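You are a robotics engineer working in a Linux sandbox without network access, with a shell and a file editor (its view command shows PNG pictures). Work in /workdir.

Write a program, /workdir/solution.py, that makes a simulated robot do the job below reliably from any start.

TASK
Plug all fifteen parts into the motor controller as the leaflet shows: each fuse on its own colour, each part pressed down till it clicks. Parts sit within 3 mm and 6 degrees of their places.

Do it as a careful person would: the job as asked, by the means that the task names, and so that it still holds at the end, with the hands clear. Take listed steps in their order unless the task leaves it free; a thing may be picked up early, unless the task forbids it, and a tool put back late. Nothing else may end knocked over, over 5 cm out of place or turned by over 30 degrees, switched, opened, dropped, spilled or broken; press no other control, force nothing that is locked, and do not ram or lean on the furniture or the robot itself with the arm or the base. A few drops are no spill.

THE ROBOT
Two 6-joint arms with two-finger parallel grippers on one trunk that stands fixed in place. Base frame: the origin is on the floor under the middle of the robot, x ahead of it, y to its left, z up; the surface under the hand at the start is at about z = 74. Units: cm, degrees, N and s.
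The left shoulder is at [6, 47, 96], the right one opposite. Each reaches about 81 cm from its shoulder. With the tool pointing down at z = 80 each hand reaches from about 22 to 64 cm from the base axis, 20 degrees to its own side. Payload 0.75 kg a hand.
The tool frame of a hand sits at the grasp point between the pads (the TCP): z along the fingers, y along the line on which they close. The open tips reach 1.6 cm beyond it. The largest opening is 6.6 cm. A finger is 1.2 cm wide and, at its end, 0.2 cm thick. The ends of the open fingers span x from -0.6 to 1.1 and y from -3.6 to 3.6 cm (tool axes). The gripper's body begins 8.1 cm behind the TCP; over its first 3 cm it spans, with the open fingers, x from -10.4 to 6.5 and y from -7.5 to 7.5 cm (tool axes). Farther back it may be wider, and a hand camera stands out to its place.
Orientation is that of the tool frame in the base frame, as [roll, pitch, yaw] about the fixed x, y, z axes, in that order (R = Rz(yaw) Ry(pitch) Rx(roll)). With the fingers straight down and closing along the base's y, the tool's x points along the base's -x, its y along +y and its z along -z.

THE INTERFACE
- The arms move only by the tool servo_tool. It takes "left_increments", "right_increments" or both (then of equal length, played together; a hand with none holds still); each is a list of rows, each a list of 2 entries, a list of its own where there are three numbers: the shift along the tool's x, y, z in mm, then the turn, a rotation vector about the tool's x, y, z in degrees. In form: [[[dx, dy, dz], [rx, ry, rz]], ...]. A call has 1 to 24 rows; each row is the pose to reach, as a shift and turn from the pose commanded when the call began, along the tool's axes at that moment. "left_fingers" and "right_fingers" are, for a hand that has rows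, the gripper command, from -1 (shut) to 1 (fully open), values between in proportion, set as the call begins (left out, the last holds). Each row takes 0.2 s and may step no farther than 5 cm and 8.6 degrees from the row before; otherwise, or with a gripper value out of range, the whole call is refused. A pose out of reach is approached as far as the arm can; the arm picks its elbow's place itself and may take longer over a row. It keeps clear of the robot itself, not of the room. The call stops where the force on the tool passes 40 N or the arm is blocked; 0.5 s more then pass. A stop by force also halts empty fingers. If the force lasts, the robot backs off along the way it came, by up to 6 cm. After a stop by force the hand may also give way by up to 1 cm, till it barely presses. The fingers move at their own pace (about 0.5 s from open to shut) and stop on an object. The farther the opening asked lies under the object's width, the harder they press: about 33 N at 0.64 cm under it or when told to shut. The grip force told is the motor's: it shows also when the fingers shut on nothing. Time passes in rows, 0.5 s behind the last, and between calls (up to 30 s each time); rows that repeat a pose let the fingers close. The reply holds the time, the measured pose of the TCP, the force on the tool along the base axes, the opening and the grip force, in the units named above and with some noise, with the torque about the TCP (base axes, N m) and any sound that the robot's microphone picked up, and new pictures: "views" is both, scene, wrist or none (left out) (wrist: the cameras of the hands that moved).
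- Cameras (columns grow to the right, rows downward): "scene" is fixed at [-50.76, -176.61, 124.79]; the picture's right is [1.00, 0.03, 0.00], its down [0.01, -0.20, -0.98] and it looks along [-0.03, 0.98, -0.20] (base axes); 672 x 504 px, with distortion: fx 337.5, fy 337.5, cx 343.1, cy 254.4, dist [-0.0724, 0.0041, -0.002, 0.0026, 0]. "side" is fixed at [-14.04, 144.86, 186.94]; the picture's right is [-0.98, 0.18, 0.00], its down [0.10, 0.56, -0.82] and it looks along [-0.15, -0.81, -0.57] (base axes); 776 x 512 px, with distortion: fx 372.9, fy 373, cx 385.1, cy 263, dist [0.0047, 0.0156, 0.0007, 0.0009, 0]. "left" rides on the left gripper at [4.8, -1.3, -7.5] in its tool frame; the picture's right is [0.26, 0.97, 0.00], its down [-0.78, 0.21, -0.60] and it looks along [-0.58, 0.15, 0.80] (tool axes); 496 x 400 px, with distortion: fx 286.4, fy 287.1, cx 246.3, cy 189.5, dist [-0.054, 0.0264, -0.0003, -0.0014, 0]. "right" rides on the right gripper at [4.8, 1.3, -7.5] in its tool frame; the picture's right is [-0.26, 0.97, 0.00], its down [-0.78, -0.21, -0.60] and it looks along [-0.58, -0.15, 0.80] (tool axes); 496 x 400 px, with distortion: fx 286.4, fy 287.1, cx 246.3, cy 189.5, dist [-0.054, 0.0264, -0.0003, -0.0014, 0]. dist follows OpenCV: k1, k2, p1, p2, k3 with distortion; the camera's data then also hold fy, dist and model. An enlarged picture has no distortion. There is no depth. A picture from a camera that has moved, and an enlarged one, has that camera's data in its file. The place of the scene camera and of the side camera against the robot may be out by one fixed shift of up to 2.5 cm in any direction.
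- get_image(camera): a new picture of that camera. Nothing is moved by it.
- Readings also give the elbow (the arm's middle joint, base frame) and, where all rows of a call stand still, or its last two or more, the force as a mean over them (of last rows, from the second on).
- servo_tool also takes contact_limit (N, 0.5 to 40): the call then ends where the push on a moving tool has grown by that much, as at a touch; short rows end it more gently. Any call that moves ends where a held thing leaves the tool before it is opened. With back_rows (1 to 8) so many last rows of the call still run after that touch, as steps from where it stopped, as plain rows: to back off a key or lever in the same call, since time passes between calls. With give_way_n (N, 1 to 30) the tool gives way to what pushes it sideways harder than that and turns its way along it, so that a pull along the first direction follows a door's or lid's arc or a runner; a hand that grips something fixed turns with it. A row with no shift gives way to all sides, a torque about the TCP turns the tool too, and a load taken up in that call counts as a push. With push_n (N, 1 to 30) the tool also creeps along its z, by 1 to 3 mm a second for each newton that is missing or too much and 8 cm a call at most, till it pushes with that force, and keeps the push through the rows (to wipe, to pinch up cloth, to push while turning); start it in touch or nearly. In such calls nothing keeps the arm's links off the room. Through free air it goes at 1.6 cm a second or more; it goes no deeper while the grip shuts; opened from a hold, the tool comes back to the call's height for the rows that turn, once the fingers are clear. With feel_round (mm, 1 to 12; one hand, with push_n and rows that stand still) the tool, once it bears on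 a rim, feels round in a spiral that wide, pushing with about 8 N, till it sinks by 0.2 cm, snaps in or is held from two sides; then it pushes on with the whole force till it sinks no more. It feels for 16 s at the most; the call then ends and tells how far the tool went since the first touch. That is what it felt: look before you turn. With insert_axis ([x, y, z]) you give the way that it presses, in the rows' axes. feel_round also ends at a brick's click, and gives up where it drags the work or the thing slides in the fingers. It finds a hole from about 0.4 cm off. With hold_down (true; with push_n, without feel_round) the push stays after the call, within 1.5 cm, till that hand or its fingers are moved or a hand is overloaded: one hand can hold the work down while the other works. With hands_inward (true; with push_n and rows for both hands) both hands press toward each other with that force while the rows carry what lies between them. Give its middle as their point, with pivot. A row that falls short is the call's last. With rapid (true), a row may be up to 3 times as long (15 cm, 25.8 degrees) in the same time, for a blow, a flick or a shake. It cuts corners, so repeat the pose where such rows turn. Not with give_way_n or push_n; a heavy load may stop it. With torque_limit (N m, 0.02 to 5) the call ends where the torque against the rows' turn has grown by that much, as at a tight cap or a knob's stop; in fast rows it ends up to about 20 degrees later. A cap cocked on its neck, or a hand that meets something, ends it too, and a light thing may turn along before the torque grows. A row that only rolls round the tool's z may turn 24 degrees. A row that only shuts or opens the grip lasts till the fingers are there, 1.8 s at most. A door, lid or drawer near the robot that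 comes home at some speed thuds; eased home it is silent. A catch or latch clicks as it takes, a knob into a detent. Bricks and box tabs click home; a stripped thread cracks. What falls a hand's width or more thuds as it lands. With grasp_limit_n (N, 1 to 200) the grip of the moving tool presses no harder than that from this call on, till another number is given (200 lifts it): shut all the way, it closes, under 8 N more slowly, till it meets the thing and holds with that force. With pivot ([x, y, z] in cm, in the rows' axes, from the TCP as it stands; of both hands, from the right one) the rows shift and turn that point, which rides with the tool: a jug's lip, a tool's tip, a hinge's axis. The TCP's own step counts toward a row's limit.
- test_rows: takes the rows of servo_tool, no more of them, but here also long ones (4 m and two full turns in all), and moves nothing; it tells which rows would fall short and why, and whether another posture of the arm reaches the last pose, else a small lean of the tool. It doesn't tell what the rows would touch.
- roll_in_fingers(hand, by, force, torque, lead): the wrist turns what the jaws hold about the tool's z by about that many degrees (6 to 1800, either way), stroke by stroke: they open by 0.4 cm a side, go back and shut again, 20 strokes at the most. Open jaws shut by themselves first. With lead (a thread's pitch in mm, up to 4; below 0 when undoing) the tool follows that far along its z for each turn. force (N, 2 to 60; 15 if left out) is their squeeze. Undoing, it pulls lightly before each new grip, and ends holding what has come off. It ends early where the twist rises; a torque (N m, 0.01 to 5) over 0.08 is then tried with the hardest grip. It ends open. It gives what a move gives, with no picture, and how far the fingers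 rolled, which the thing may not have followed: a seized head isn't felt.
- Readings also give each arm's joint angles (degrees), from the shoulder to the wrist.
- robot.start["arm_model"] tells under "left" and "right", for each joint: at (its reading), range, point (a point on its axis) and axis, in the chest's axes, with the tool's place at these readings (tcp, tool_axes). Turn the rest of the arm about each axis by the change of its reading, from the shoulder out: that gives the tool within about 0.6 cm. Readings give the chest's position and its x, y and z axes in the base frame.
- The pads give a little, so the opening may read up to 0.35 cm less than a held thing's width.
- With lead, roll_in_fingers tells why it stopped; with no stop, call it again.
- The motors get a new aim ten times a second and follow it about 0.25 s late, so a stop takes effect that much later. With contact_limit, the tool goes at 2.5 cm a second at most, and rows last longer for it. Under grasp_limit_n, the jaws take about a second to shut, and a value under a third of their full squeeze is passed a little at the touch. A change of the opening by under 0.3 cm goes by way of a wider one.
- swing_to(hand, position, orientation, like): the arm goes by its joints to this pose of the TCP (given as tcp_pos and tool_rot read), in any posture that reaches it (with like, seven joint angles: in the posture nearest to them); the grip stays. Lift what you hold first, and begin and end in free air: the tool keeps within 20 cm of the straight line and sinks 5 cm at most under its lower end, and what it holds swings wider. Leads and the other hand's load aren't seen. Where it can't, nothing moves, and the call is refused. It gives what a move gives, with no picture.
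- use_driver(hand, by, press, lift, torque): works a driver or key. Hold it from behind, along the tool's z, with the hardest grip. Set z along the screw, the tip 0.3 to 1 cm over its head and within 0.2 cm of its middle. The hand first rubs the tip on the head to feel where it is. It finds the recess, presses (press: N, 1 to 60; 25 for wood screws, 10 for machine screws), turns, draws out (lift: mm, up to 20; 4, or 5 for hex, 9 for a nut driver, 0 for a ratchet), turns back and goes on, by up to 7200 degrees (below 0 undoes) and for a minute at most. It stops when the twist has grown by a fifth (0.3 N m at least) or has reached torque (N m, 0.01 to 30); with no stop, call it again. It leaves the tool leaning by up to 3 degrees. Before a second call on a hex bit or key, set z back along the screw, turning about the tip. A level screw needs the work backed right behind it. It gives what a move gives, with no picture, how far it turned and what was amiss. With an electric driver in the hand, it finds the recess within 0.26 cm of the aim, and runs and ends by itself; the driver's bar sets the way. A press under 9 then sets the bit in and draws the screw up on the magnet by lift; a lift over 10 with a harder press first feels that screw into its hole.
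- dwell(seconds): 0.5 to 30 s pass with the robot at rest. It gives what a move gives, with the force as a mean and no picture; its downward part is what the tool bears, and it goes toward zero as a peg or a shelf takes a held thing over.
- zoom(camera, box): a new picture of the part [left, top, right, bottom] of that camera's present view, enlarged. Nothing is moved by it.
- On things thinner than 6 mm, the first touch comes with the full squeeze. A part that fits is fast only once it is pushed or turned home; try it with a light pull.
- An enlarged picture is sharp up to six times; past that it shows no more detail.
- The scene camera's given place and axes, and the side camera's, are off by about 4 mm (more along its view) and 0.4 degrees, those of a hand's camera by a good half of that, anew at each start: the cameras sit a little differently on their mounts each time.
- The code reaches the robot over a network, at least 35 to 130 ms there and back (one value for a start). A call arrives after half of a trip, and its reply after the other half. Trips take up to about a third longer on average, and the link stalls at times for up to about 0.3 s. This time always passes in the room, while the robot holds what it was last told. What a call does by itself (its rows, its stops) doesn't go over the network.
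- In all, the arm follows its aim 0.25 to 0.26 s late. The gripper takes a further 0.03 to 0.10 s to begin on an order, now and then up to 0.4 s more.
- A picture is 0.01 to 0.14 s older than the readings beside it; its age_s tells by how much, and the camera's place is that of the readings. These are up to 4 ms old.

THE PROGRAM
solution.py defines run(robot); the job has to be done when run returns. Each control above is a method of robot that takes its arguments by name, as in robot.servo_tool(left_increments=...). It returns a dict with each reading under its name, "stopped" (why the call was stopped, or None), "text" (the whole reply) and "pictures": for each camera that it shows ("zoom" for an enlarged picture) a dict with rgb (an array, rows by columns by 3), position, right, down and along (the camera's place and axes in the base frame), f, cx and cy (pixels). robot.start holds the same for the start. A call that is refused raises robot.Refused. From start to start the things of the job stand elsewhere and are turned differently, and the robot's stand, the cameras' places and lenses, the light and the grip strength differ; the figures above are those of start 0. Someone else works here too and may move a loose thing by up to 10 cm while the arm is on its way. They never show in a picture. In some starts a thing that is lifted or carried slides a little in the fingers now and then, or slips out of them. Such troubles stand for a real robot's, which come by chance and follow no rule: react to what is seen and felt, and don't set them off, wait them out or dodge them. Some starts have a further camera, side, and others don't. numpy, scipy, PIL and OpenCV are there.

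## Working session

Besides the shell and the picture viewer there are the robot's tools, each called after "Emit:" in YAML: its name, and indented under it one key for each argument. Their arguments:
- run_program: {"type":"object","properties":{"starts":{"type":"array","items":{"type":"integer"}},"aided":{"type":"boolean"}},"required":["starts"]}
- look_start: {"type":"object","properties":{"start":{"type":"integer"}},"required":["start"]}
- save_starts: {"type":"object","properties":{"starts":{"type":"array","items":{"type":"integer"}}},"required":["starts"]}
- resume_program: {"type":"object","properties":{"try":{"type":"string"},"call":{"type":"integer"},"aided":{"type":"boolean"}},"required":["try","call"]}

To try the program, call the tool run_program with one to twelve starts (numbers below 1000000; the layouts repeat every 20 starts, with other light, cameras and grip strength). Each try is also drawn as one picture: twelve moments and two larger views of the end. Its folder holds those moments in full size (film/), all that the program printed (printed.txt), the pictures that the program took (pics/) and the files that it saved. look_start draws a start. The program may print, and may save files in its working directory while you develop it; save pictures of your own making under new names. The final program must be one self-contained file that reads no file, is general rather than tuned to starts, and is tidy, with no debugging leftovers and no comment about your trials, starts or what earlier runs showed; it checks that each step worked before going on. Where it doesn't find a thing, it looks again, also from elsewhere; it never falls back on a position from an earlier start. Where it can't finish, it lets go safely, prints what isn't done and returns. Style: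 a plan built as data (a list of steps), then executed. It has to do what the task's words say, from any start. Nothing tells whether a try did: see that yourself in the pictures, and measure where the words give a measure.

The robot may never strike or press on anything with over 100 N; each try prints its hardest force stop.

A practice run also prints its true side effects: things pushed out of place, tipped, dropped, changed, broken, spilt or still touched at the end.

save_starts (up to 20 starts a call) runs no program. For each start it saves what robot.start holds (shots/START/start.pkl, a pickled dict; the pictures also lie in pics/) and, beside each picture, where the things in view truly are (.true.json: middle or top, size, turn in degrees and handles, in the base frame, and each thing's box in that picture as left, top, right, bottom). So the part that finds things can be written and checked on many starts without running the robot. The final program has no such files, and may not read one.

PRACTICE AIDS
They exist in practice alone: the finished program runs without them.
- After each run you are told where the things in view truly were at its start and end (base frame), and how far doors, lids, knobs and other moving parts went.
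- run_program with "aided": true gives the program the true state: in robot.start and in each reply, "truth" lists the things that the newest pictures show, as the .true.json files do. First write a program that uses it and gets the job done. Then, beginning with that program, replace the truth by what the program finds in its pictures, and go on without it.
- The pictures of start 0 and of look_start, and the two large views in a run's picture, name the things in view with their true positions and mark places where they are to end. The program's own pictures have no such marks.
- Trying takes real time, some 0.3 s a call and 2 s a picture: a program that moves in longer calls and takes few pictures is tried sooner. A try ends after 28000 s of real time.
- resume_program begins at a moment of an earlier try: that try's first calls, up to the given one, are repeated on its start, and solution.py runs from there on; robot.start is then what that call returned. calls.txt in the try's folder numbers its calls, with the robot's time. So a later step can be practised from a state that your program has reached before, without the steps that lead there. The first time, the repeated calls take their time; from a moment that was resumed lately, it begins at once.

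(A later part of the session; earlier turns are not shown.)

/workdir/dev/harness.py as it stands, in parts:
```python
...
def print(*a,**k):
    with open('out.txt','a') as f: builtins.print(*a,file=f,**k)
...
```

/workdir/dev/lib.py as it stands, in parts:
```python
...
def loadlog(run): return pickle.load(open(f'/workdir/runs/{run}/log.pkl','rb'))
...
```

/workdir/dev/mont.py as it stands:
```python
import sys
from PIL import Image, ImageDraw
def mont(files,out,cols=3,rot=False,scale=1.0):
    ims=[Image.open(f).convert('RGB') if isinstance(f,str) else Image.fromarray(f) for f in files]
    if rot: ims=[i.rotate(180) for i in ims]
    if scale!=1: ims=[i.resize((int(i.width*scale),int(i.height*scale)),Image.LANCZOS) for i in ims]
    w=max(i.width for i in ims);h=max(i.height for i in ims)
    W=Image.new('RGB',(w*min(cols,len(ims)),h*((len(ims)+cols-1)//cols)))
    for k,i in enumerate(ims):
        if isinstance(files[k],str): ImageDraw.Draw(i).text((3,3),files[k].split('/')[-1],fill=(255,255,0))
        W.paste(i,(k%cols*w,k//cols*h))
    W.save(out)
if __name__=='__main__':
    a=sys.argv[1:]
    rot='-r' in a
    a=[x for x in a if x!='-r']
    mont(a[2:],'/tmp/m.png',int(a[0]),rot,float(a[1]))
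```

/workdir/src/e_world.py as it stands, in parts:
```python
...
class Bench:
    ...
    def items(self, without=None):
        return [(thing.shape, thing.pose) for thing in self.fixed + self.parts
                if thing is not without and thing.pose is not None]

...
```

```bash
cd /workdir/runs; cat 009_start1/out.txt
```

```text
mount 0.92 [-0.05 -0.15 -0.18  0.05 -0.   -0.1 ]
board [0.34, 0.77]
0.8001864509334098
6 look  left 0.8 786 [ 0.3  -0.14  0.21 -0.12  0.03  0.18]
mount 0.88 [ 0.01  0.02 -0.    0.11 -0.03 -0.02]
8 look  left 0.7 749 [ 0.21 -0.05 -0.04  0.14  0.58 -0.57]
10 look  left 0.79 708 [-0.31 -0.    0.08 -0.06 -0.55  0.36]
[ 1.11  3.07 -0.44  0.   -0.21 -2.73] [-0.33 -0.42 -0.62  4.65 -1.64  3.4 ] [ 0.18 -0.31 -0.4   0.07 -0.28 -0.2 ]
mount 0.91 [-0.12 -0.08 -0.61 -0.03 -0.03  0.19]
board [0.78, 0.35]
0.8100075195629279
15 look  right 0.79 637 [-0.02 -0.17  0.16  0.55  0.41 -0.39]
mount 0.87 [ 0.01  0.01 -0.    0.04 -0.02  0.06]
17 look  right 0.77 542 [ 0.26 -0.04 -0.03 -0.31  0.76  0.04]
19 look  right 0.79 493 [-0.38  0.08 -0.09 -0.13 -0.57 -0.23]
[ 0.84 -2.25 -0.18 -0.04 -0.23 -1.59] [ 0.1  -0.15 -0.33  2.38 -0.52 -0.97] [ 0.2  -0.19 -0.48 -0.03 -0.8  -0.22]
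22 hover right t 26.8 [  0.87 -16.71   4.31] [ 0.18  0.09  2.59 -0.03 -0.73 -0.17] F [-4.3, -5.4, 4.1] op 2.44 0.0 q [ 38.  43.  80. -33.  37.  59.]
23 look pick right 0.82 416 [-0.04  0.13 -0.02  0.12 -0.    0.19]
   part 0.56 59 [ 0.07  0.01  0.    0.   -0.01  1.27]
24 down right t 27.9 [  0.72 -16.51   2.37] [-0.05  0.29  0.65  0.3  -0.1   0.11] F [0.5, 2.5, 4.6] op 2.44 0.0 q [ 37.  45.  80. -33.  35.  58.]
25 look pick right 0.71 349 [-0.01 -0.02 -0.03 -0.2   0.08  0.13]
   part 0.47 102 [-0.03 -0.02  0.    0.03 -0.05 -4.82]
26 down right t 28.8 [  0.8  -16.86   1.48] [ 0.07 -0.07 -0.24 -0.01  0.35  0.41] F [-10.7, -8.8, 4.7] op 2.44 0.2 q [ 38.  46.  79. -34.  37.  64.]
30 settled right t 32.0 [  0.64 -16.89   1.72] [-0.1  -0.1  -0.    0.03  0.25 -0.28] F [13.1, 10.7, -7.9] op 2.44 0.1 q [ 38.  46.  79. -35.  37.  65.]
31 shut right t 33.2 [  0.63 -16.86   1.73] [-0.1  -0.07  0.01 -0.02  0.22  0.04] F [12.3, 10.6, -1.8] op 0.42 19.9 q [ 38.  46.  79. -35.  37.  65.]
32 look shut right 0.82 78 [-0.06  0.01  0.04  0.1  -0.    0.16]
   held 0.44 79 change [ 0.18 -0.12 -0.03 -2.02 -6.27 -2.05] at [  1.16 -16.92  -1.09  -1.7   -6.39  -5.43]
   truth yellow fuse [56.0, -17.4, 76.3] mine [ 56.05 -17.38  76.25] yaw -93.0 tilt 3
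33 lift right t 34.5 [  0.41 -16.95   2.66] [-0.16 -0.1   0.89 -0.21  0.81 -0.27] F [9.3, 6.3, -9.2] op 0.42 19.7 q [ 38.  45.  79. -33.  39.  63.]
34 lift right t 35.7 [  0.76 -16.86   7.5 ] [ 0.19 -0.    5.73  0.15 -0.29 -0.32] F [2.7, 1.4, -7.9] op 0.42 20.3 q [ 38.  40.  78. -31.  43.  60.]
35 look lifted right 0.73 314 [ 0.14  0.08 -0.02 -0.01 -0.06  0.23]
   held 0.48 78 change [ 0.2   0.04  0.01  2.54 -3.48 -1.54] at [  1.71 -16.79   4.62   1.07 -10.07  -7.28]
   truth yellow fuse [56.2, -17.3, 82.0] mine [ 56.54 -17.3   81.95] yaw -93.0 tilt 4
36 look holes right 0.83 381 [ 0.08  0.    0.05  0.07  0.08 -0.35]
44 over right t 51.9 [  0.06 -10.31   7.97] [-0.24  0.09  4.91  0.15  0.05 -0.  ] F [-15.1, -12.7, 0.9] op 0.42 20.3 q [ 41.  50.  55. -16.  61.  42.]
45 hover right t 53.1 [  0.46 -10.39   5.01] [ 0.15  0.01  1.96 -0.17  0.52  0.08] F [-2.8, -2.9, 4.4] op 0.42 19.8 q [ 41.  53.  55. -16.  59.  43.]
46 look hover right 0.87 514 [ 0.16 -0.07 -0.01 -0.12  0.18  0.21]
   held 0.6 47 change [ 0.05 -0.03 -0.15 -0.17  1.83  0.01] at [  0.93 -10.51   1.89  -0.47   2.53   0.3 ]
   truth yellow fuse [55.4, -11.0, 79.4] mine [ 55.97 -11.    79.24] yaw -86.0 tilt 10
49 near right t 55.6 [ -0.08 -10.42   4.16] [-0.23 -0.04  0.97 -0.11  0.14  0.1 ] F [12.5, 10.7, -3.8] op 0.42 20.2 q [ 42.  51.  61. -19.  53.  46.]
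50 look near right 0.83 424 [ 0.03  0.02  0.01 -0.06 -0.07  0.12]
   held 0.55 66 change [ 0.06 -0.01 -0.04 -0.6  -0.2   1.04] at [  0.46 -10.44   1.03  -0.77  -0.13   1.26]
   truth yellow fuse [54.8, -11.0, 78.6] mine [ 55.46 -10.92  78.37] yaw -87.0 tilt 7
53 nearer right t 58.1 [  0.22 -10.3    4.41] [ 0.12  0.09  1.17  0.35 -0.3   0.08] F [6.2, 5.5, 0.8] op 0.42 19.6 q [ 41.  51.  60. -19.  53.  47.]
   # 54 servo_tool t 76.8 | None | the right tool went since the first touch: [-0.06, -0.06, -0.13]
54 felt right t 76.8 [  0.36 -10.04   2.82] [ 0.26  0.36 -0.42  2.16 -2.54 -0.3 ] F [13.4, 12.7, 10.2] op 0.42 19.5 q [ 42.  52.  63. -21.  47.  51.]
55 look felt right 0.86 349 [-0.02  0.01 -0.02 -0.01 -0.05 -0.16]
   held 0.45 71 change [ 0.04 -0.02  0.18 -0.67 -3.51  0.04] at [ 1.02 -9.93 -0.14  1.49 -6.11 -0.34]
   truth yellow fuse [55.4, -10.5, 77.4] mine [ 55.92 -10.46  77.2 ] yaw -88.0 tilt 3
56 open right t 77.9 [ 0.16 -9.81  2.8 ]  F [6.0, 7.2, 9.1] op 1.55 0.0 q [ 42.  51.  64. -21.  47.  50.]
59 look after right 0.81 543 [-0.02  0.01  0.05 -0.09  0.09  0.11]
   RESULT yellow fuse 0.36 [ 1.1  -9.94 -0.7   2.63 -1.6   4.4 ]
   truth yellow fuse [55.5, -9.9, 77.0] mine [ 56.07 -10.49  76.64] yaw -86.0 tilt 53
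63 hover right t 86.2 [ -5.78 -16.78   4.18] [ 0.15 -0.    2.37 -0.05  0.05  0.28] F [-9.0, -6.4, 4.0] op 4.01 0.1 q [37. 37. 87. -8. 43. 20.]
64 look pick right 0.71 525 [-0.07 -0.12 -0.04  0.07 -0.11  0.07]
   part 0.9 106 [ 0.01 -0.01  0.    0.01 -0.04 -0.49]
65 down right t 87.3 [ -5.77 -16.96   2.27] [ 0.15 -0.18  0.46 -0.26  0.28  0.18] F [-8.5, -6.8, 3.5] op 4.01 0.0 q [37. 39. 87. -8. 41. 22.]
66 look pick right 0.83 536 [-0.04 -0.    0.05 -0.22 -0.23 -0.12]
   part 0.86 217 [-0.    0.    0.01  0.02 -0.09 -0.99]
67 down right t 88.2 [ -5.93 -16.72   1.71] [-0.    0.07 -0.12 -0.11  0.38 -0.04] F [-4.4, -3.2, 4.3] op 4.01 0.0 q [37. 40. 87. -8. 41. 23.]
71 settled right t 91.3 [ -6.   -16.71   1.75] [-0.07  0.07 -0.07  0.01  0.16  0.31] F [3.7, 2.3, -8.7] op 4.01 0.0 q [37. 39. 87. -8. 40. 23.]
72 shut right t 92.5 [ -5.92 -16.75   1.82] [ 0.01  0.03 -0.    0.12  0.09  0.03] F [2.9, 3.7, -0.5] op 1.87 20.1 q [37. 39. 87. -8. 40. 23.]
73 look shut right 0.89 54 [-0.    0.01  0.    0.05 -0.01  0.1 ]
   held 0.68 271 change [-0.06  0.03  0.13  0.43  1.96 -1.03] at [ -6.05 -16.76  -0.22   0.48   1.82  -2.41]
   truth encoder knob [48.8, -17.3, 76.9] mine [ 48.98 -17.26  76.95] yaw -92.0 tilt 1
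74 lift right t 93.9 [ -5.71 -16.61   3.37] [ 0.21  0.13  1.56  0.27 -0.28 -0.28] F [1.3, 0.9, -8.7] op 1.87 20.0 q [37. 38. 87. -8. 42. 23.]
75 lift right t 95.0 [ -5.79 -16.65   7.02] [ 0.13  0.09  5.2   0.4  -0.4  -0.13] F [3.3, 3.2, -6.6] op 1.87 20.3 q [37. 34. 86. -8. 47. 22.]
76 look lifted right 0.67 234 [-0.   -0.04  0.02  0.37  0.14  0.07]
   held 0.64 256 change [ 0.02 -0.01 -0.06 -1.78  5.78 -1.26] at [ -5.89 -16.68   4.95  -0.62   7.31  -3.8 ]
   truth encoder knob [49.0, -17.2, 82.2] mine [ 49.22 -17.18  82.12] yaw -92.0 tilt 1
77 look holes right 0.66 379 [ 0.13 -0.02  0.03  0.37  0.11 -0.26]
85 over right t 110.1 [ -4.74 -10.08   8.07] [ 0.23 -0.25  5.08  0.16 -0.28 -0.33] F [1.4, 1.0, 4.4] op 1.87 19.8 q [ 43.  39.  77. -15.  45.  29.]
86 hover right t 111.3 [-4.96 -9.85  5.18] [ 0.02 -0.03  2.19 -0.18  0.07  0.1 ] F [1.7, 1.0, 4.8] op 1.87 19.8 q [ 44.  42.  78. -16.  42.  30.]
87 look hover right 0.85 314 [ 0.05  0.06 -0.09 -0.61 -0.16  0.29]
   held 0.68 165 change [-0.05 -0.01  0.02 -0.22  0.11 -0.41] at [-4.78 -9.8   3.02 -1.01  0.02 -0.02]
   truth encoder knob [49.8, -10.4, 80.2] mine [ 50.22 -10.29  80.19] yaw -88.0 tilt 7
88 near right t 112.2 [-4.98 -9.82  4.33] [-0.05  0.01  1.37 -0.22  0.02  0.01] F [0.4, 1.9, 4.3] op 1.87 19.9 q [ 44.  42.  79. -16.  40.  30.]
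89 look near right 0.77 273 [ 0.   -0.02 -0.04 -0.09  0.14  0.04]
   held 0.61 256 change [ 0.02  0.01 -0.01  0.45 -0.14 -1.09] at [-4.83 -9.81  2.21  0.14  0.03 -1.05]
   truth encoder knob [49.7, -10.4, 79.4] mine [ 50.17 -10.31  79.39] yaw -88.0 tilt 8
89 nearer right t 112.2 [-4.98 -9.83  4.29] [-0.03 -0.01  1.31  0.14  0.03 -1.05] F [0.4, 1.9, 4.3] op 1.87 19.9 q [ 44.  42.  79. -16.  40.  30.]
   # 90 servo_tool t 114.9 | stopped in row 2 (right hand): it sank and bears again, or is held from two sides; the commanded pose is now the measured one | the right tool went since the first touch: [0.08, 0.03, -0.06] / heard: snap / stopped in row 2 (right hand): it sank and bears again, or is held from two sides; the commanded pose is now the measured one
90 felt right t 114.9 [-4.81 -9.81  2.94] [ 0.13  0.02 -0.03  0.55 -0.43 -1.02] F [4.0, 5.6, 2.2] op 1.87 20.4 q [ 43.  43.  79. -16.  38.  31.]
91 look felt right 0.62 135 [-0.06  0.01  0.04  0.08 -0.2  -0.09]
   held 0.65 233 change [-0.18 -0.08  0.07 -1.34  1.05  0.15] at [-4.88 -9.83  0.98 -0.72  0.41 -0.96]
   truth encoder knob [49.8, -10.4, 78.1] mine [ 50.12 -10.32  78.15] yaw -88.0 tilt 0
92 open right t 116.7 [-4.85 -9.75  3.01]  F [1.9, 2.6, 0.4] op 3.07 0.1 q [ 44.  43.  79. -16.  38.  31.]
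95 look after right 0.79 648 [ 0.03  0.02 -0.01  0.02  0.12  0.06]
   RESULT knob 0.87 [-4.95 -9.85  1.05 -0.04  0.03 -1.21]
   truth encoder knob [49.8, -10.4, 78.1] mine [ 50.05 -10.34  78.22] yaw -88.0 tilt 0
```

```bash
cd /workdir/runs; for n in 2 3 4; do echo == $n; tail -n +17 009_start$n/out.txt | grep -v " look " | cut -c1-175 | sed 's/ q \[.*//' | grep -v "^[0-9]* \(over\|hover\)" | grep -v "   part "; done
```

```text
== 2
24 down left t 26.7 [ 0.79 16.8   2.22] [-0.02 -0.    0.49 -0.05 -0.01 -0.08] F [1.7, -0.4, 4.7] op 4.1 0.1
26 down left t 27.6 [ 0.76 16.77  1.57] [ 0.01 -0.03 -0.15  0.07 -0.25  0.07] F [1.5, -0.9, 4.8] op 4.1 0.4
30 settled left t 30.9 [ 0.79 16.83  1.79] [ 0.05  0.03  0.07  0.11 -0.    0.21] F [-4.5, 3.2, -1.8] op 4.1 0.0
31 shut left t 32.5 [ 0.82 16.8   1.84] [ 0.08  0.    0.12  0.2  -0.09 -0.18] F [4.6, -1.8, 0.0] op 1.97 32.7
   held 0.61 234 change [ 0.9   0.09 -0.35 -2.26 -1.87 -1.24] at [ 1.86 16.87 -1.48 -2.61 -1.58 -1.12]
   truth driver module [56.0, 16.3, 76.5] mine [56.83 16.42 76.  ] yaw -90.0 tilt 3
33 lift left t 33.9 [ 0.77 16.8   2.95] [-0.05  0.    1.14 -0.09  0.08  0.03] F [12.2, -8.4, -6.7] op 1.97 33.0
34 lift left t 35.1 [ 0.65 16.96  6.47] [-0.17  0.16  4.66  0.47  0.61  0.08] F [1.1, -0.4, -7.4] op 1.97 33.2
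   held 0.57 288 change [ 0.09 -0.01 -0.07 -0.75  0.18 -0.1 ] at [ 1.79 17.01  3.08 -2.25 -1.16 -1.21]
   truth driver module [55.8, 16.5, 81.2] mine [56.77 16.55 80.56] yaw -90.0 tilt 3
   held 0.54 225 change [-0.13  0.12 -0.1   1.9  -0.69 -1.35] at [ 0.31  9.06  2.06  1.9  -0.38 -1.76]
   truth driver module [54.4, 8.3, 80.1] mine [55.3   8.52 79.54] yaw -89.0 tilt 4
49 near left t 55.0 [-0.56  8.96  4.45] [-0.1   0.07  0.85  0.05  0.12  0.22] F [14.8, -14.1, -7.5] op 1.97 33.0
   held 0.48 300 change [ 0.02 -0.16  0.06 -0.11 -2.3   1.22] at [ 0.33  9.15  0.98 -0.06 -2.16  1.37]
   truth driver module [54.3, 8.6, 78.9] mine [55.29  8.65 78.46] yaw -87.0 tilt 3
52 nearer left t 56.8 [-0.38  9.    4.56] [-0.03 -0.06  1.   -0.11  0.26 -0.08] F [-14.0, 13.7, 1.8] op 1.97 32.9
   # 53 servo_tool t 75.2 | None | the left tool went since the first touch: [0.0, -0.01, -0.05]
53 felt left t 75.2 [-0.18  8.79  2.92] [ 0.17 -0.27 -0.65 -0.97 -1.28 -1.14] F [-8.6, 6.6, 15.4] op 1.97 33.6
   held 0.59 327 change [-1.03 -0.13  0.8  -0.27  1.17  0.13] at [-0.38  8.75  0.31 -1.36 -0.17 -1.  ]
   truth driver module [54.7, 8.3, 77.6] mine [54.62  8.27 77.79] yaw -90.0 tilt 0
55 open left t 76.4 [-0.38  8.96  1.9 ]  F [3.0, -3.4, 6.6] op 3.15 0.0
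   RESULT driver 0.6 [-0.34  8.75  0.38 -0.87 -0.61 -0.54]
   truth driver module [54.7, 8.3, 77.7] mine [54.64  8.26 77.86] yaw -90.0 tilt 0
64 down right t 86.0 [  7.63 -16.77   1.58] [-0.2   0.04 -0.14 -0.67  0.32  0.45] F [-14.0, -8.6, 7.4] op 4.09 0.0
66 down right t 86.9 [  7.89 -16.54   1.69] [ 0.05  0.27 -0.02  0.38 -0.18 -0.07] F [5.5, 3.4, 1.9] op 4.1 0.0
70 settled right t 90.2 [  7.78 -16.89   1.51] [-0.07 -0.09 -0.2  -0.06  0.15 -0.29] F [-2.0, -0.4, -2.1] op 4.12 0.7
71 shut right t 91.4 [  7.69 -16.92   1.53] [-0.16 -0.11 -0.18 -0.14  0.38 -0.53] F [-3.3, -1.7, -0.5] op 2.02 32.9
   held 0.56 250 change [-0.3   0.04  0.18  2.04  0.74  0.29] at [  7.78 -16.75  -0.78   2.02   0.67  -0.48]
   truth terminal plug [63.0, -17.4, 76.6] mine [ 62.8  -17.29  76.78] yaw -90.0 tilt 3
73 lift right t 92.8 [  7.52 -16.92   1.8 ] [-0.14 -0.03  0.12 -0.01  0.49 -0.17] F [24.1, 15.1, -15.6] op 2.02 33.3
   # 74 servo_tool t 94.0 | stopped in row 4 (right hand): the force on the tool passed its limit at 40 N (the readings are from after the stop); the commanded pose is now the
74 lift right t 94.0 [  7.01 -17.15   1.96] [-0.66 -0.26  0.28 -0.86  2.16 -0.45] F [7.0, 5.5, 1.5] op 2.02 33.2
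   held 0.62 252 change [-0.75  0.22  0.36  0.13  2.25  1.07] at [  6.3  -16.84  -0.15   1.23   5.07   0.06]
   truth terminal plug [62.2, -17.7, 76.8] mine [ 61.4  -17.36  77.4 ] yaw -91.0 tilt 3
   # 77 servo_tool t 95.8 | stopped in row 5 (right hand): the force on the tool passed its limit at 40 N (the readings are from after the stop); the commanded pose is now the
   # 78 servo_tool t 99.0 | None | stops so far: 2, the hardest at 40 N
   # 80 servo_tool t 101.9 | None | stops so far: 2, the hardest at 40 N
   # 82 servo_tool t 105.2 | None | stops so far: 2, the hardest at 40 N
   # 83 servo_tool t 108.0 | None | stops so far: 2, the hardest at 40 N
   # 84 servo_tool t 109.2 | None | stops so far: 2, the hardest at 40 N
   # 85 servo_tool t 110.5 | None | stops so far: 2, the hardest at 40 N
   held 0.6 110 change [ 0.12  0.04  0.13 -0.15 -1.7  -0.12] at [-11.45  -2.03   0.7   -0.46  -1.75  10.15]
   truth terminal plug [44.1, -2.8, 77.6] mine [43.51 -2.52 78.26] yaw -82.0 tilt 10
   # 87 servo_tool t 111.8 | None | stops so far: 2, the hardest at 40 N
87 low right t 111.8 [-10.41  -1.57   2.67] [ 0.39  0.65  2.02  0.28 -1.3   0.42] F [-13.3, -17.3, 22.6] op 1.97 32.8
   # 88 servo_tool t 113.6 | None | stops so far: 2, the hardest at 40 N
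88 down right t 113.6 [-9.97 -1.17  2.65] [ 0.82  1.05  2.    2.11 -1.92  0.62] F [-5.7, -3.5, 32.1] op 1.97 32.9
   # 89 servo_tool t 114.6 | None | stops so far: 2, the hardest at 40 N
89 open right t 114.6 [-10.04  -1.15   1.99]  F [-5.4, -4.7, 27.4] op 3.36 6.3
   # 90 servo_tool t 115.8 | None | stops so far: 2, the hardest at 40 N
   # 91 servo_tool t 116.8 | None | stops so far: 2, the hardest at 40 N
   RESULT terminal plug 0.49 [-10.13  -0.69   0.39   2.79   0.76   0.72]
   truth terminal plug [40.5, -2.1, 75.6] mine [44.88 -1.25 77.95] yaw -89.0 tilt 90
   # 93 servo_tool t 118.0 | None | stops so far: 2, the hardest at 40 N
   # 94 servo_tool t 120.4 | None | stops so far: 2, the hardest at 40 N
== 3
24 down left t 25.8 [ 7.82 24.84  2.45] [ 0.12 -0.15  0.79 -0.08 -0.18 -0.25] F [3.4, -1.4, 3.6] op 6.6 0.0
26 down left t 26.8 [ 7.68 25.    1.58] [-0.03  0.   -0.08 -0.07  0.12  0.13] F [2.7, -0.9, 5.8] op 6.6 0.0
26 settled left t 26.8 [ 7.68 25.    1.58] [-0.03  0.   -0.08 -0.07  0.12  0.13] F [2.7, -0.9, 5.8] op 6.6 0.0
27 shut left t 28.0 [ 7.72 25.    1.56] [ 0.02  0.01 -0.1   0.15 -0.21 -0.07] F [7.0, -3.2, 5.1] op 4.47 32.0
   held 0.67 949 change [ 0.01 -0.    0.04 -1.38 -0.57 -0.64] at [ 8.02 24.97 -1.06 -1.46 -0.64 -0.9 ]
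   truth display module [63.0, 24.5, 76.3] mine [63.01 24.5  76.28] yaw -91.0 tilt 1
29 lift left t 29.4 [ 7.46 25.14  1.8 ] [-0.26  0.15  0.23  0.12  0.83  0.63] F [22.3, -9.2, -17.0] op 4.47 31.5
30 lift left t 30.7 [ 7.74 24.92  7.17] [ 0.01 -0.07  5.61 -0.02 -0.16 -0.47] F [7.5, -3.0, -6.8] op 4.47 32.1
   held 0.54 944 change [ 0.03  0.01 -0.02  0.22 -0.    0.3 ] at [ 8.23 24.75  4.6  -1.22 -1.13 -1.2 ]
   truth display module [63.0, 24.4, 81.8] mine [63.21 24.27 81.94] yaw -91.0 tilt 1
   held 0.65 664 change [-0.    0.01 -0.03  0.26 -0.    0.38] at [-4.79  0.5   2.18 -0.21 -0.2  -0.11]
   truth display module [49.9, 0.0, 79.6] mine [50.2   0.   79.52] yaw -90.0 tilt 1
45 near left t 51.2 [-5.09  0.94  3.62] [0.01 0.19 0.84 0.37 0.11 0.09] F [16.6, -21.1, -4.7] op 4.47 32.1
   held 0.65 945 change [-0.03 -0.    0.02 -0.18  0.24 -0.6 ] at [-4.83  0.99  0.96  0.08  0.39 -0.49]
   truth display module [49.9, 0.5, 78.4] mine [50.18  0.49 78.31] yaw -90.0 tilt 1
48 nearer left t 53.0 [-5.11  0.77  3.8 ] [-0.04  0.03  1.04  0.02 -0.21  0.01] F [-10.5, 14.2, 3.0] op 4.47 31.7
   # 49 servo_tool t 63.0 | stopped in row 2 (left hand): it sank and bears again, or is held from two sides; the commanded pose is now the measured one | the left tool went s
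49 felt left t 63.0 [-5.07  0.67  2.74] [ 0.   -0.08 -0.02 -0.71 -1.95 -0.04] F [0.0, 2.0, 1.5] op 4.47 32.3
   held 0.66 950 change [-0.04 -0.01  0.03 -0.33  1.16  0.13] at [-4.67  0.83  0.08 -1.1  -0.74 -0.33]
   truth display module [49.9, 0.2, 77.5] mine [50.31  0.35 77.43] yaw -90.0 tilt 1
51 open left t 64.5 [-4.95  0.81  2.74]  F [3.7, -5.3, -0.7] op 5.67 0.0
   RESULT display 0.89 [-4.73  0.79  0.1  -0.79 -0.83 -0.06]
   truth display module [49.9, 0.2, 77.5] mine [50.26  0.3  77.44] yaw -90.0 tilt 1
60 down left t 74.2 [-5.91 17.88  3.48] [ 0.13 -0.13  0.88 -0.27 -0.25 -0.07] F [0.4, -1.9, 4.2] op 4.68 0.1
62 down left t 75.2 [-6.   18.16  2.55] [ 0.08  0.16 -0.07 -0.01 -0.04  0.23] F [1.8, -0.2, 5.4] op 4.68 0.0
66 settled left t 78.5 [-6.09 17.84  2.61] [-0.01 -0.16 -0.02 -0.4  -0.01 -0.19] F [1.1, -0.9, -5.0] op 4.68 0.0
67 shut left t 79.7 [-6.02 17.97  2.61] [ 0.06 -0.03 -0.01 -0.35  0.01 -0.  ] F [0.0, 0.5, -1.2] op 2.6 32.0
   held 0.74 453 change [-0.08 -0.01 -0.11  0.17  4.07 -1.42] at [-6.03 17.95 -1.22  0.2   3.78 -1.48]
   truth plug-in relay [48.8, 17.5, 77.4] mine [49.11 17.44 77.22] yaw -90.0 tilt 2
69 lift left t 81.0 [-5.85 17.77  4.02] [ 0.13 -0.16  1.43 -0.44 -0.25 -0.35] F [6.3, -4.6, -8.0] op 2.6 32.3
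70 lift left t 82.2 [-6.17 18.23  7.38] [-0.2   0.3   4.79  0.26  0.06  0.27] F [-0.3, 1.5, -8.0] op 2.6 31.9
   held 0.7 452 change [ 0.02 -0.02  0.03 -0.39 -0.85 -0.2 ] at [-6.23 18.26  3.64  0.    2.78 -1.3 ]
   truth plug-in relay [48.6, 17.8, 82.1] mine [48.87 17.76 82.08] yaw -89.0 tilt 2
   held 0.74 301 change [-0.08  0.04  0.12  0.87 -1.46  1.72] at [-10.83   1.8    0.4    0.46  -1.11  -8.75]
   truth plug-in relay [43.4, 1.2, 78.8] mine [44.12  1.29 78.84] yaw -98.0 tilt 3
83 low left t 99.7 [-11.36   1.95   2.41] [-0.08 -0.08  0.11 -0.11  0.01 -0.21] F [1.3, -4.0, 3.9] op 2.6 31.8
84 down left t 100.5 [-11.32   1.95   2.36] [-0.03 -0.09  0.05 -0.13 -0.01 -0.39] F [-4.9, 5.3, 10.5] op 2.6 31.9
85 open left t 101.8 [-11.29   2.02   1.86]  F [0.0, -0.6, 4.2] op 3.8 0.0
   RESULT relay 0.73 [-11.21   2.13  -1.6    0.7    1.94 -12.23]
   truth plug-in relay [43.0, 1.3, 77.1] mine [43.86  1.59 76.84] yaw -100.0 tilt 0
== 4
24 down right t 24.2 [ -5.86 -23.52   2.31] [ 0.12  0.24  0.68 -0.26  0.1  -0.02] F [1.3, 0.8, 5.2] op 6.6 0.0
26 down right t 25.1 [ -5.95 -23.81   1.54] [ 0.05 -0.06 -0.1   0.06 -0.04  0.19] F [1.6, 1.7, 7.6] op 6.6 0.1
26 settled right t 25.1 [ -5.95 -23.81   1.54] [ 0.05 -0.06 -0.1   0.06 -0.04  0.19] F [1.6, 1.7, 7.6] op 6.6 0.1
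27 shut right t 26.3 [ -5.89 -23.73   1.54] [ 0.1   0.02 -0.1   0.1  -0.27  0.24] F [-2.4, -1.4, 6.4] op 4.77 33.4
   held 0.72 847 change [ 0.03  0.04  0.09  2.1  -0.22  0.18] at [ -6.05 -23.72  -1.01   1.96  -0.23   0.1 ]
   truth processor module [49.0, -24.3, 76.2] mine [ 48.94 -24.25  76.24] yaw -90.0 tilt 2
29 lift right t 27.6 [ -5.98 -23.83   2.55] [-0.04 -0.09  1.03  0.11  0.07 -0.27] F [4.4, 3.4, -9.3] op 4.77 32.5
30 lift right t 28.8 [ -6.11 -24.05   6.35] [-0.16 -0.32  4.83 -0.53  0.31 -0.27] F [0.7, 0.0, -8.2] op 4.77 33.2
   held 0.7 845 change [ 0.01 -0.    0.   -0.05 -0.25  0.04] at [ -6.14 -24.06   3.85   1.33  -0.09   0.06]
   truth processor module [48.9, -24.6, 81.1] mine [ 48.86 -24.58  81.1 ] yaw -90.0 tilt 2
   held 0.61 472 change [ 0.05 -0.    0.    0.03 -1.86  0.  ] at [-10.83  -1.99   0.07   0.21  -1.04   9.8 ]
   truth processor module [43.7, -2.5, 77.1] mine [44.16 -2.5  77.32] yaw -80.0 tilt 1
43 low right t 46.8 [-11.1   -1.85   1.48] [ 0.06  0.06  0.32 -0.09 -0.43  0.17] F [-1.6, -2.9, 5.1] op 4.77 33.6
44 down right t 47.7 [-11.01  -1.75   1.36] [ 0.14  0.16  0.2   0.35 -0.57 -0.  ] F [-0.1, -0.2, 10.2] op 4.77 32.7
45 open right t 49.0 [-11.21  -1.79   0.82]  F [-2.7, -2.7, 4.1] op 5.97 0.0
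   RESULT processor 0.67 [-11.13  -1.79  -1.23  -0.32   0.65   9.91]
   truth processor module [43.4, -2.4, 75.9] mine [43.88 -2.28 76.02] yaw -80.0 tilt 0
54 down right t 58.3 [  0.6  -22.06   2.29] [ 0.01  0.02  0.58  0.29 -0.11  0.01] F [-8.7, -7.1, 3.9] op 2.48 0.1
56 down right t 59.2 [  0.63 -22.07   1.62] [ 0.02  0.   -0.09 -0.15 -0.24  0.03] F [-10.3, -7.7, 5.0] op 2.48 0.2
56 settled right t 59.2 [  0.63 -22.07   1.62] [ 0.02  0.   -0.09 -0.15 -0.24  0.03] F [-10.3, -7.7, 5.0] op 2.48 0.2
57 shut right t 60.4 [  0.68 -22.07   1.57] [ 0.08  0.   -0.14 -0.41 -0.25 -0.03] F [-9.1, -6.7, 5.7] op 0.4 33.0
   held 0.55 94 change [-0.1   0.13  0.08  2.55  0.7  -1.36] at [  0.93 -21.97  -1.     2.56   0.79  -4.31]
   truth red fuse [56.0, -22.6, 76.3] mine [ 55.94 -22.52  76.34] yaw -93.0 tilt 1
59 lift right t 61.7 [  0.79 -21.99   2.94] [ 0.1   0.09  1.35  0.09 -0.04  0.48] F [6.9, 4.5, -8.9] op 0.4 32.5
60 lift right t 62.9 [  0.62 -22.18   6.65] [-0.06 -0.1   5.06 -0.17 -0.08  0.14] F [5.2, 2.3, -8.5] op 0.4 32.5
   held 0.63 63 change [ 0.77 -0.23 -0.33 -3.31 -8.45 -0.37] at [  1.56 -22.25   3.77  -0.44  -7.82  -4.28]
   truth red fuse [56.0, -22.7, 81.3] mine [ 56.43 -22.74  81.11] yaw -93.0 tilt 0
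   held 0.61 44 change [ 0.   -0.04 -0.01 -0.95 -0.48 -0.47] at [ 0.36 -3.71  1.21 -1.24 -0.34 -0.31]
   truth red fuse [54.8, -4.2, 78.9] mine [55.35 -4.19 78.56] yaw -88.0 tilt 8
75 near right t 82.8 [-0.12 -3.78  3.78] [-0.13 -0.19  0.63 -0.15  0.58 -0.28] F [0.1, 0.3, -5.2] op 0.4 33.3
   held 0.57 68 change [-0.05 -0.    0.03 -0.26  0.37 -0.33] at [ 0.37 -3.81  0.79 -0.2   1.16 -0.49]
   truth red fuse [54.9, -4.3, 78.4] mine [55.39 -4.3  78.14] yaw -88.0 tilt 9
79 nearer right t 85.2 [ 0.07 -3.6   4.01] [ 0.03 -0.    0.9   0.02 -0.07 -0.12] F [18.5, 18.8, -6.0] op 0.4 32.9
   # 80 servo_tool t 104.8 | None | the right tool went since the first touch: [0.01, 0.09, -0.1]
80 felt right t 104.8 [ 0.54 -2.87  2.67] [ 0.5   0.73 -0.44  2.54 -3.17 -0.45] F [-14.1, -13.8, 13.6] op 0.4 33.2
   held 0.43 55 change [ 0.   -0.04  0.1  -0.44  3.7   0.81] at [ 1.28 -2.74 -0.23  2.45  0.68  0.47]
   truth red fuse [55.7, -3.3, 77.3] mine [56.29 -3.29 77.12] yaw -88.0 tilt 4
82 open right t 105.9 [ 0.27 -2.35  2.4 ]  F [0.8, 1.4, 10.1] op 1.57 0.0
   RESULT red fuse 0.13 [ 1.39 -2.73 -0.01  2.71  1.62 -0.58]
   truth red fuse [55.2, -3.5, 76.6] mine [56.42 -3.28 77.34] yaw -85.0 tilt 87
   # 86 servo_tool t 114.1 | stopped in row 2 (right hand): the force on the tool passed its limit at 40 N (the readings are from after the stop); the commanded pose is now th
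   # 87 servo_tool t 116.6 | None | stops so far: 1, the hardest at 40 N
```

```bash
cd /workdir && python3 - <<'EOF'
exec(open('/workdir/dev/lib.py').read())
ims=[]
for n in (1,2,3,4):
    L,N=loadlog(f'009_start{n}')
    for x in N:
        if x['what']=='under': ims.append((255*(L[x['call']][2]['pictures']['zoom']['rgb']/255.)**.7).astype(np.uint8))
mont(ims,'/tmp/m.png',4,True,1)
L,N=loadlog('009_start1'); print({k:v for k,v in L[90][2].items() if k not in('text','truth','pictures') and not k.startswith(('left','right','chest'))})
EOF
```

```text
{'stopped': 'stopped in row 2 (right hand): it sank and bears again, or is held from two sides; the commanded pose is now the measured one', 't': 114.9, 'the right tool went since the first touch': [0.08, 0.03, -0.06], 'heard': 'snap', 'stopped in row 2 (right hand)': 'it sank and bears again, or is held from two sides; the commanded pose is now the measured one'}
```

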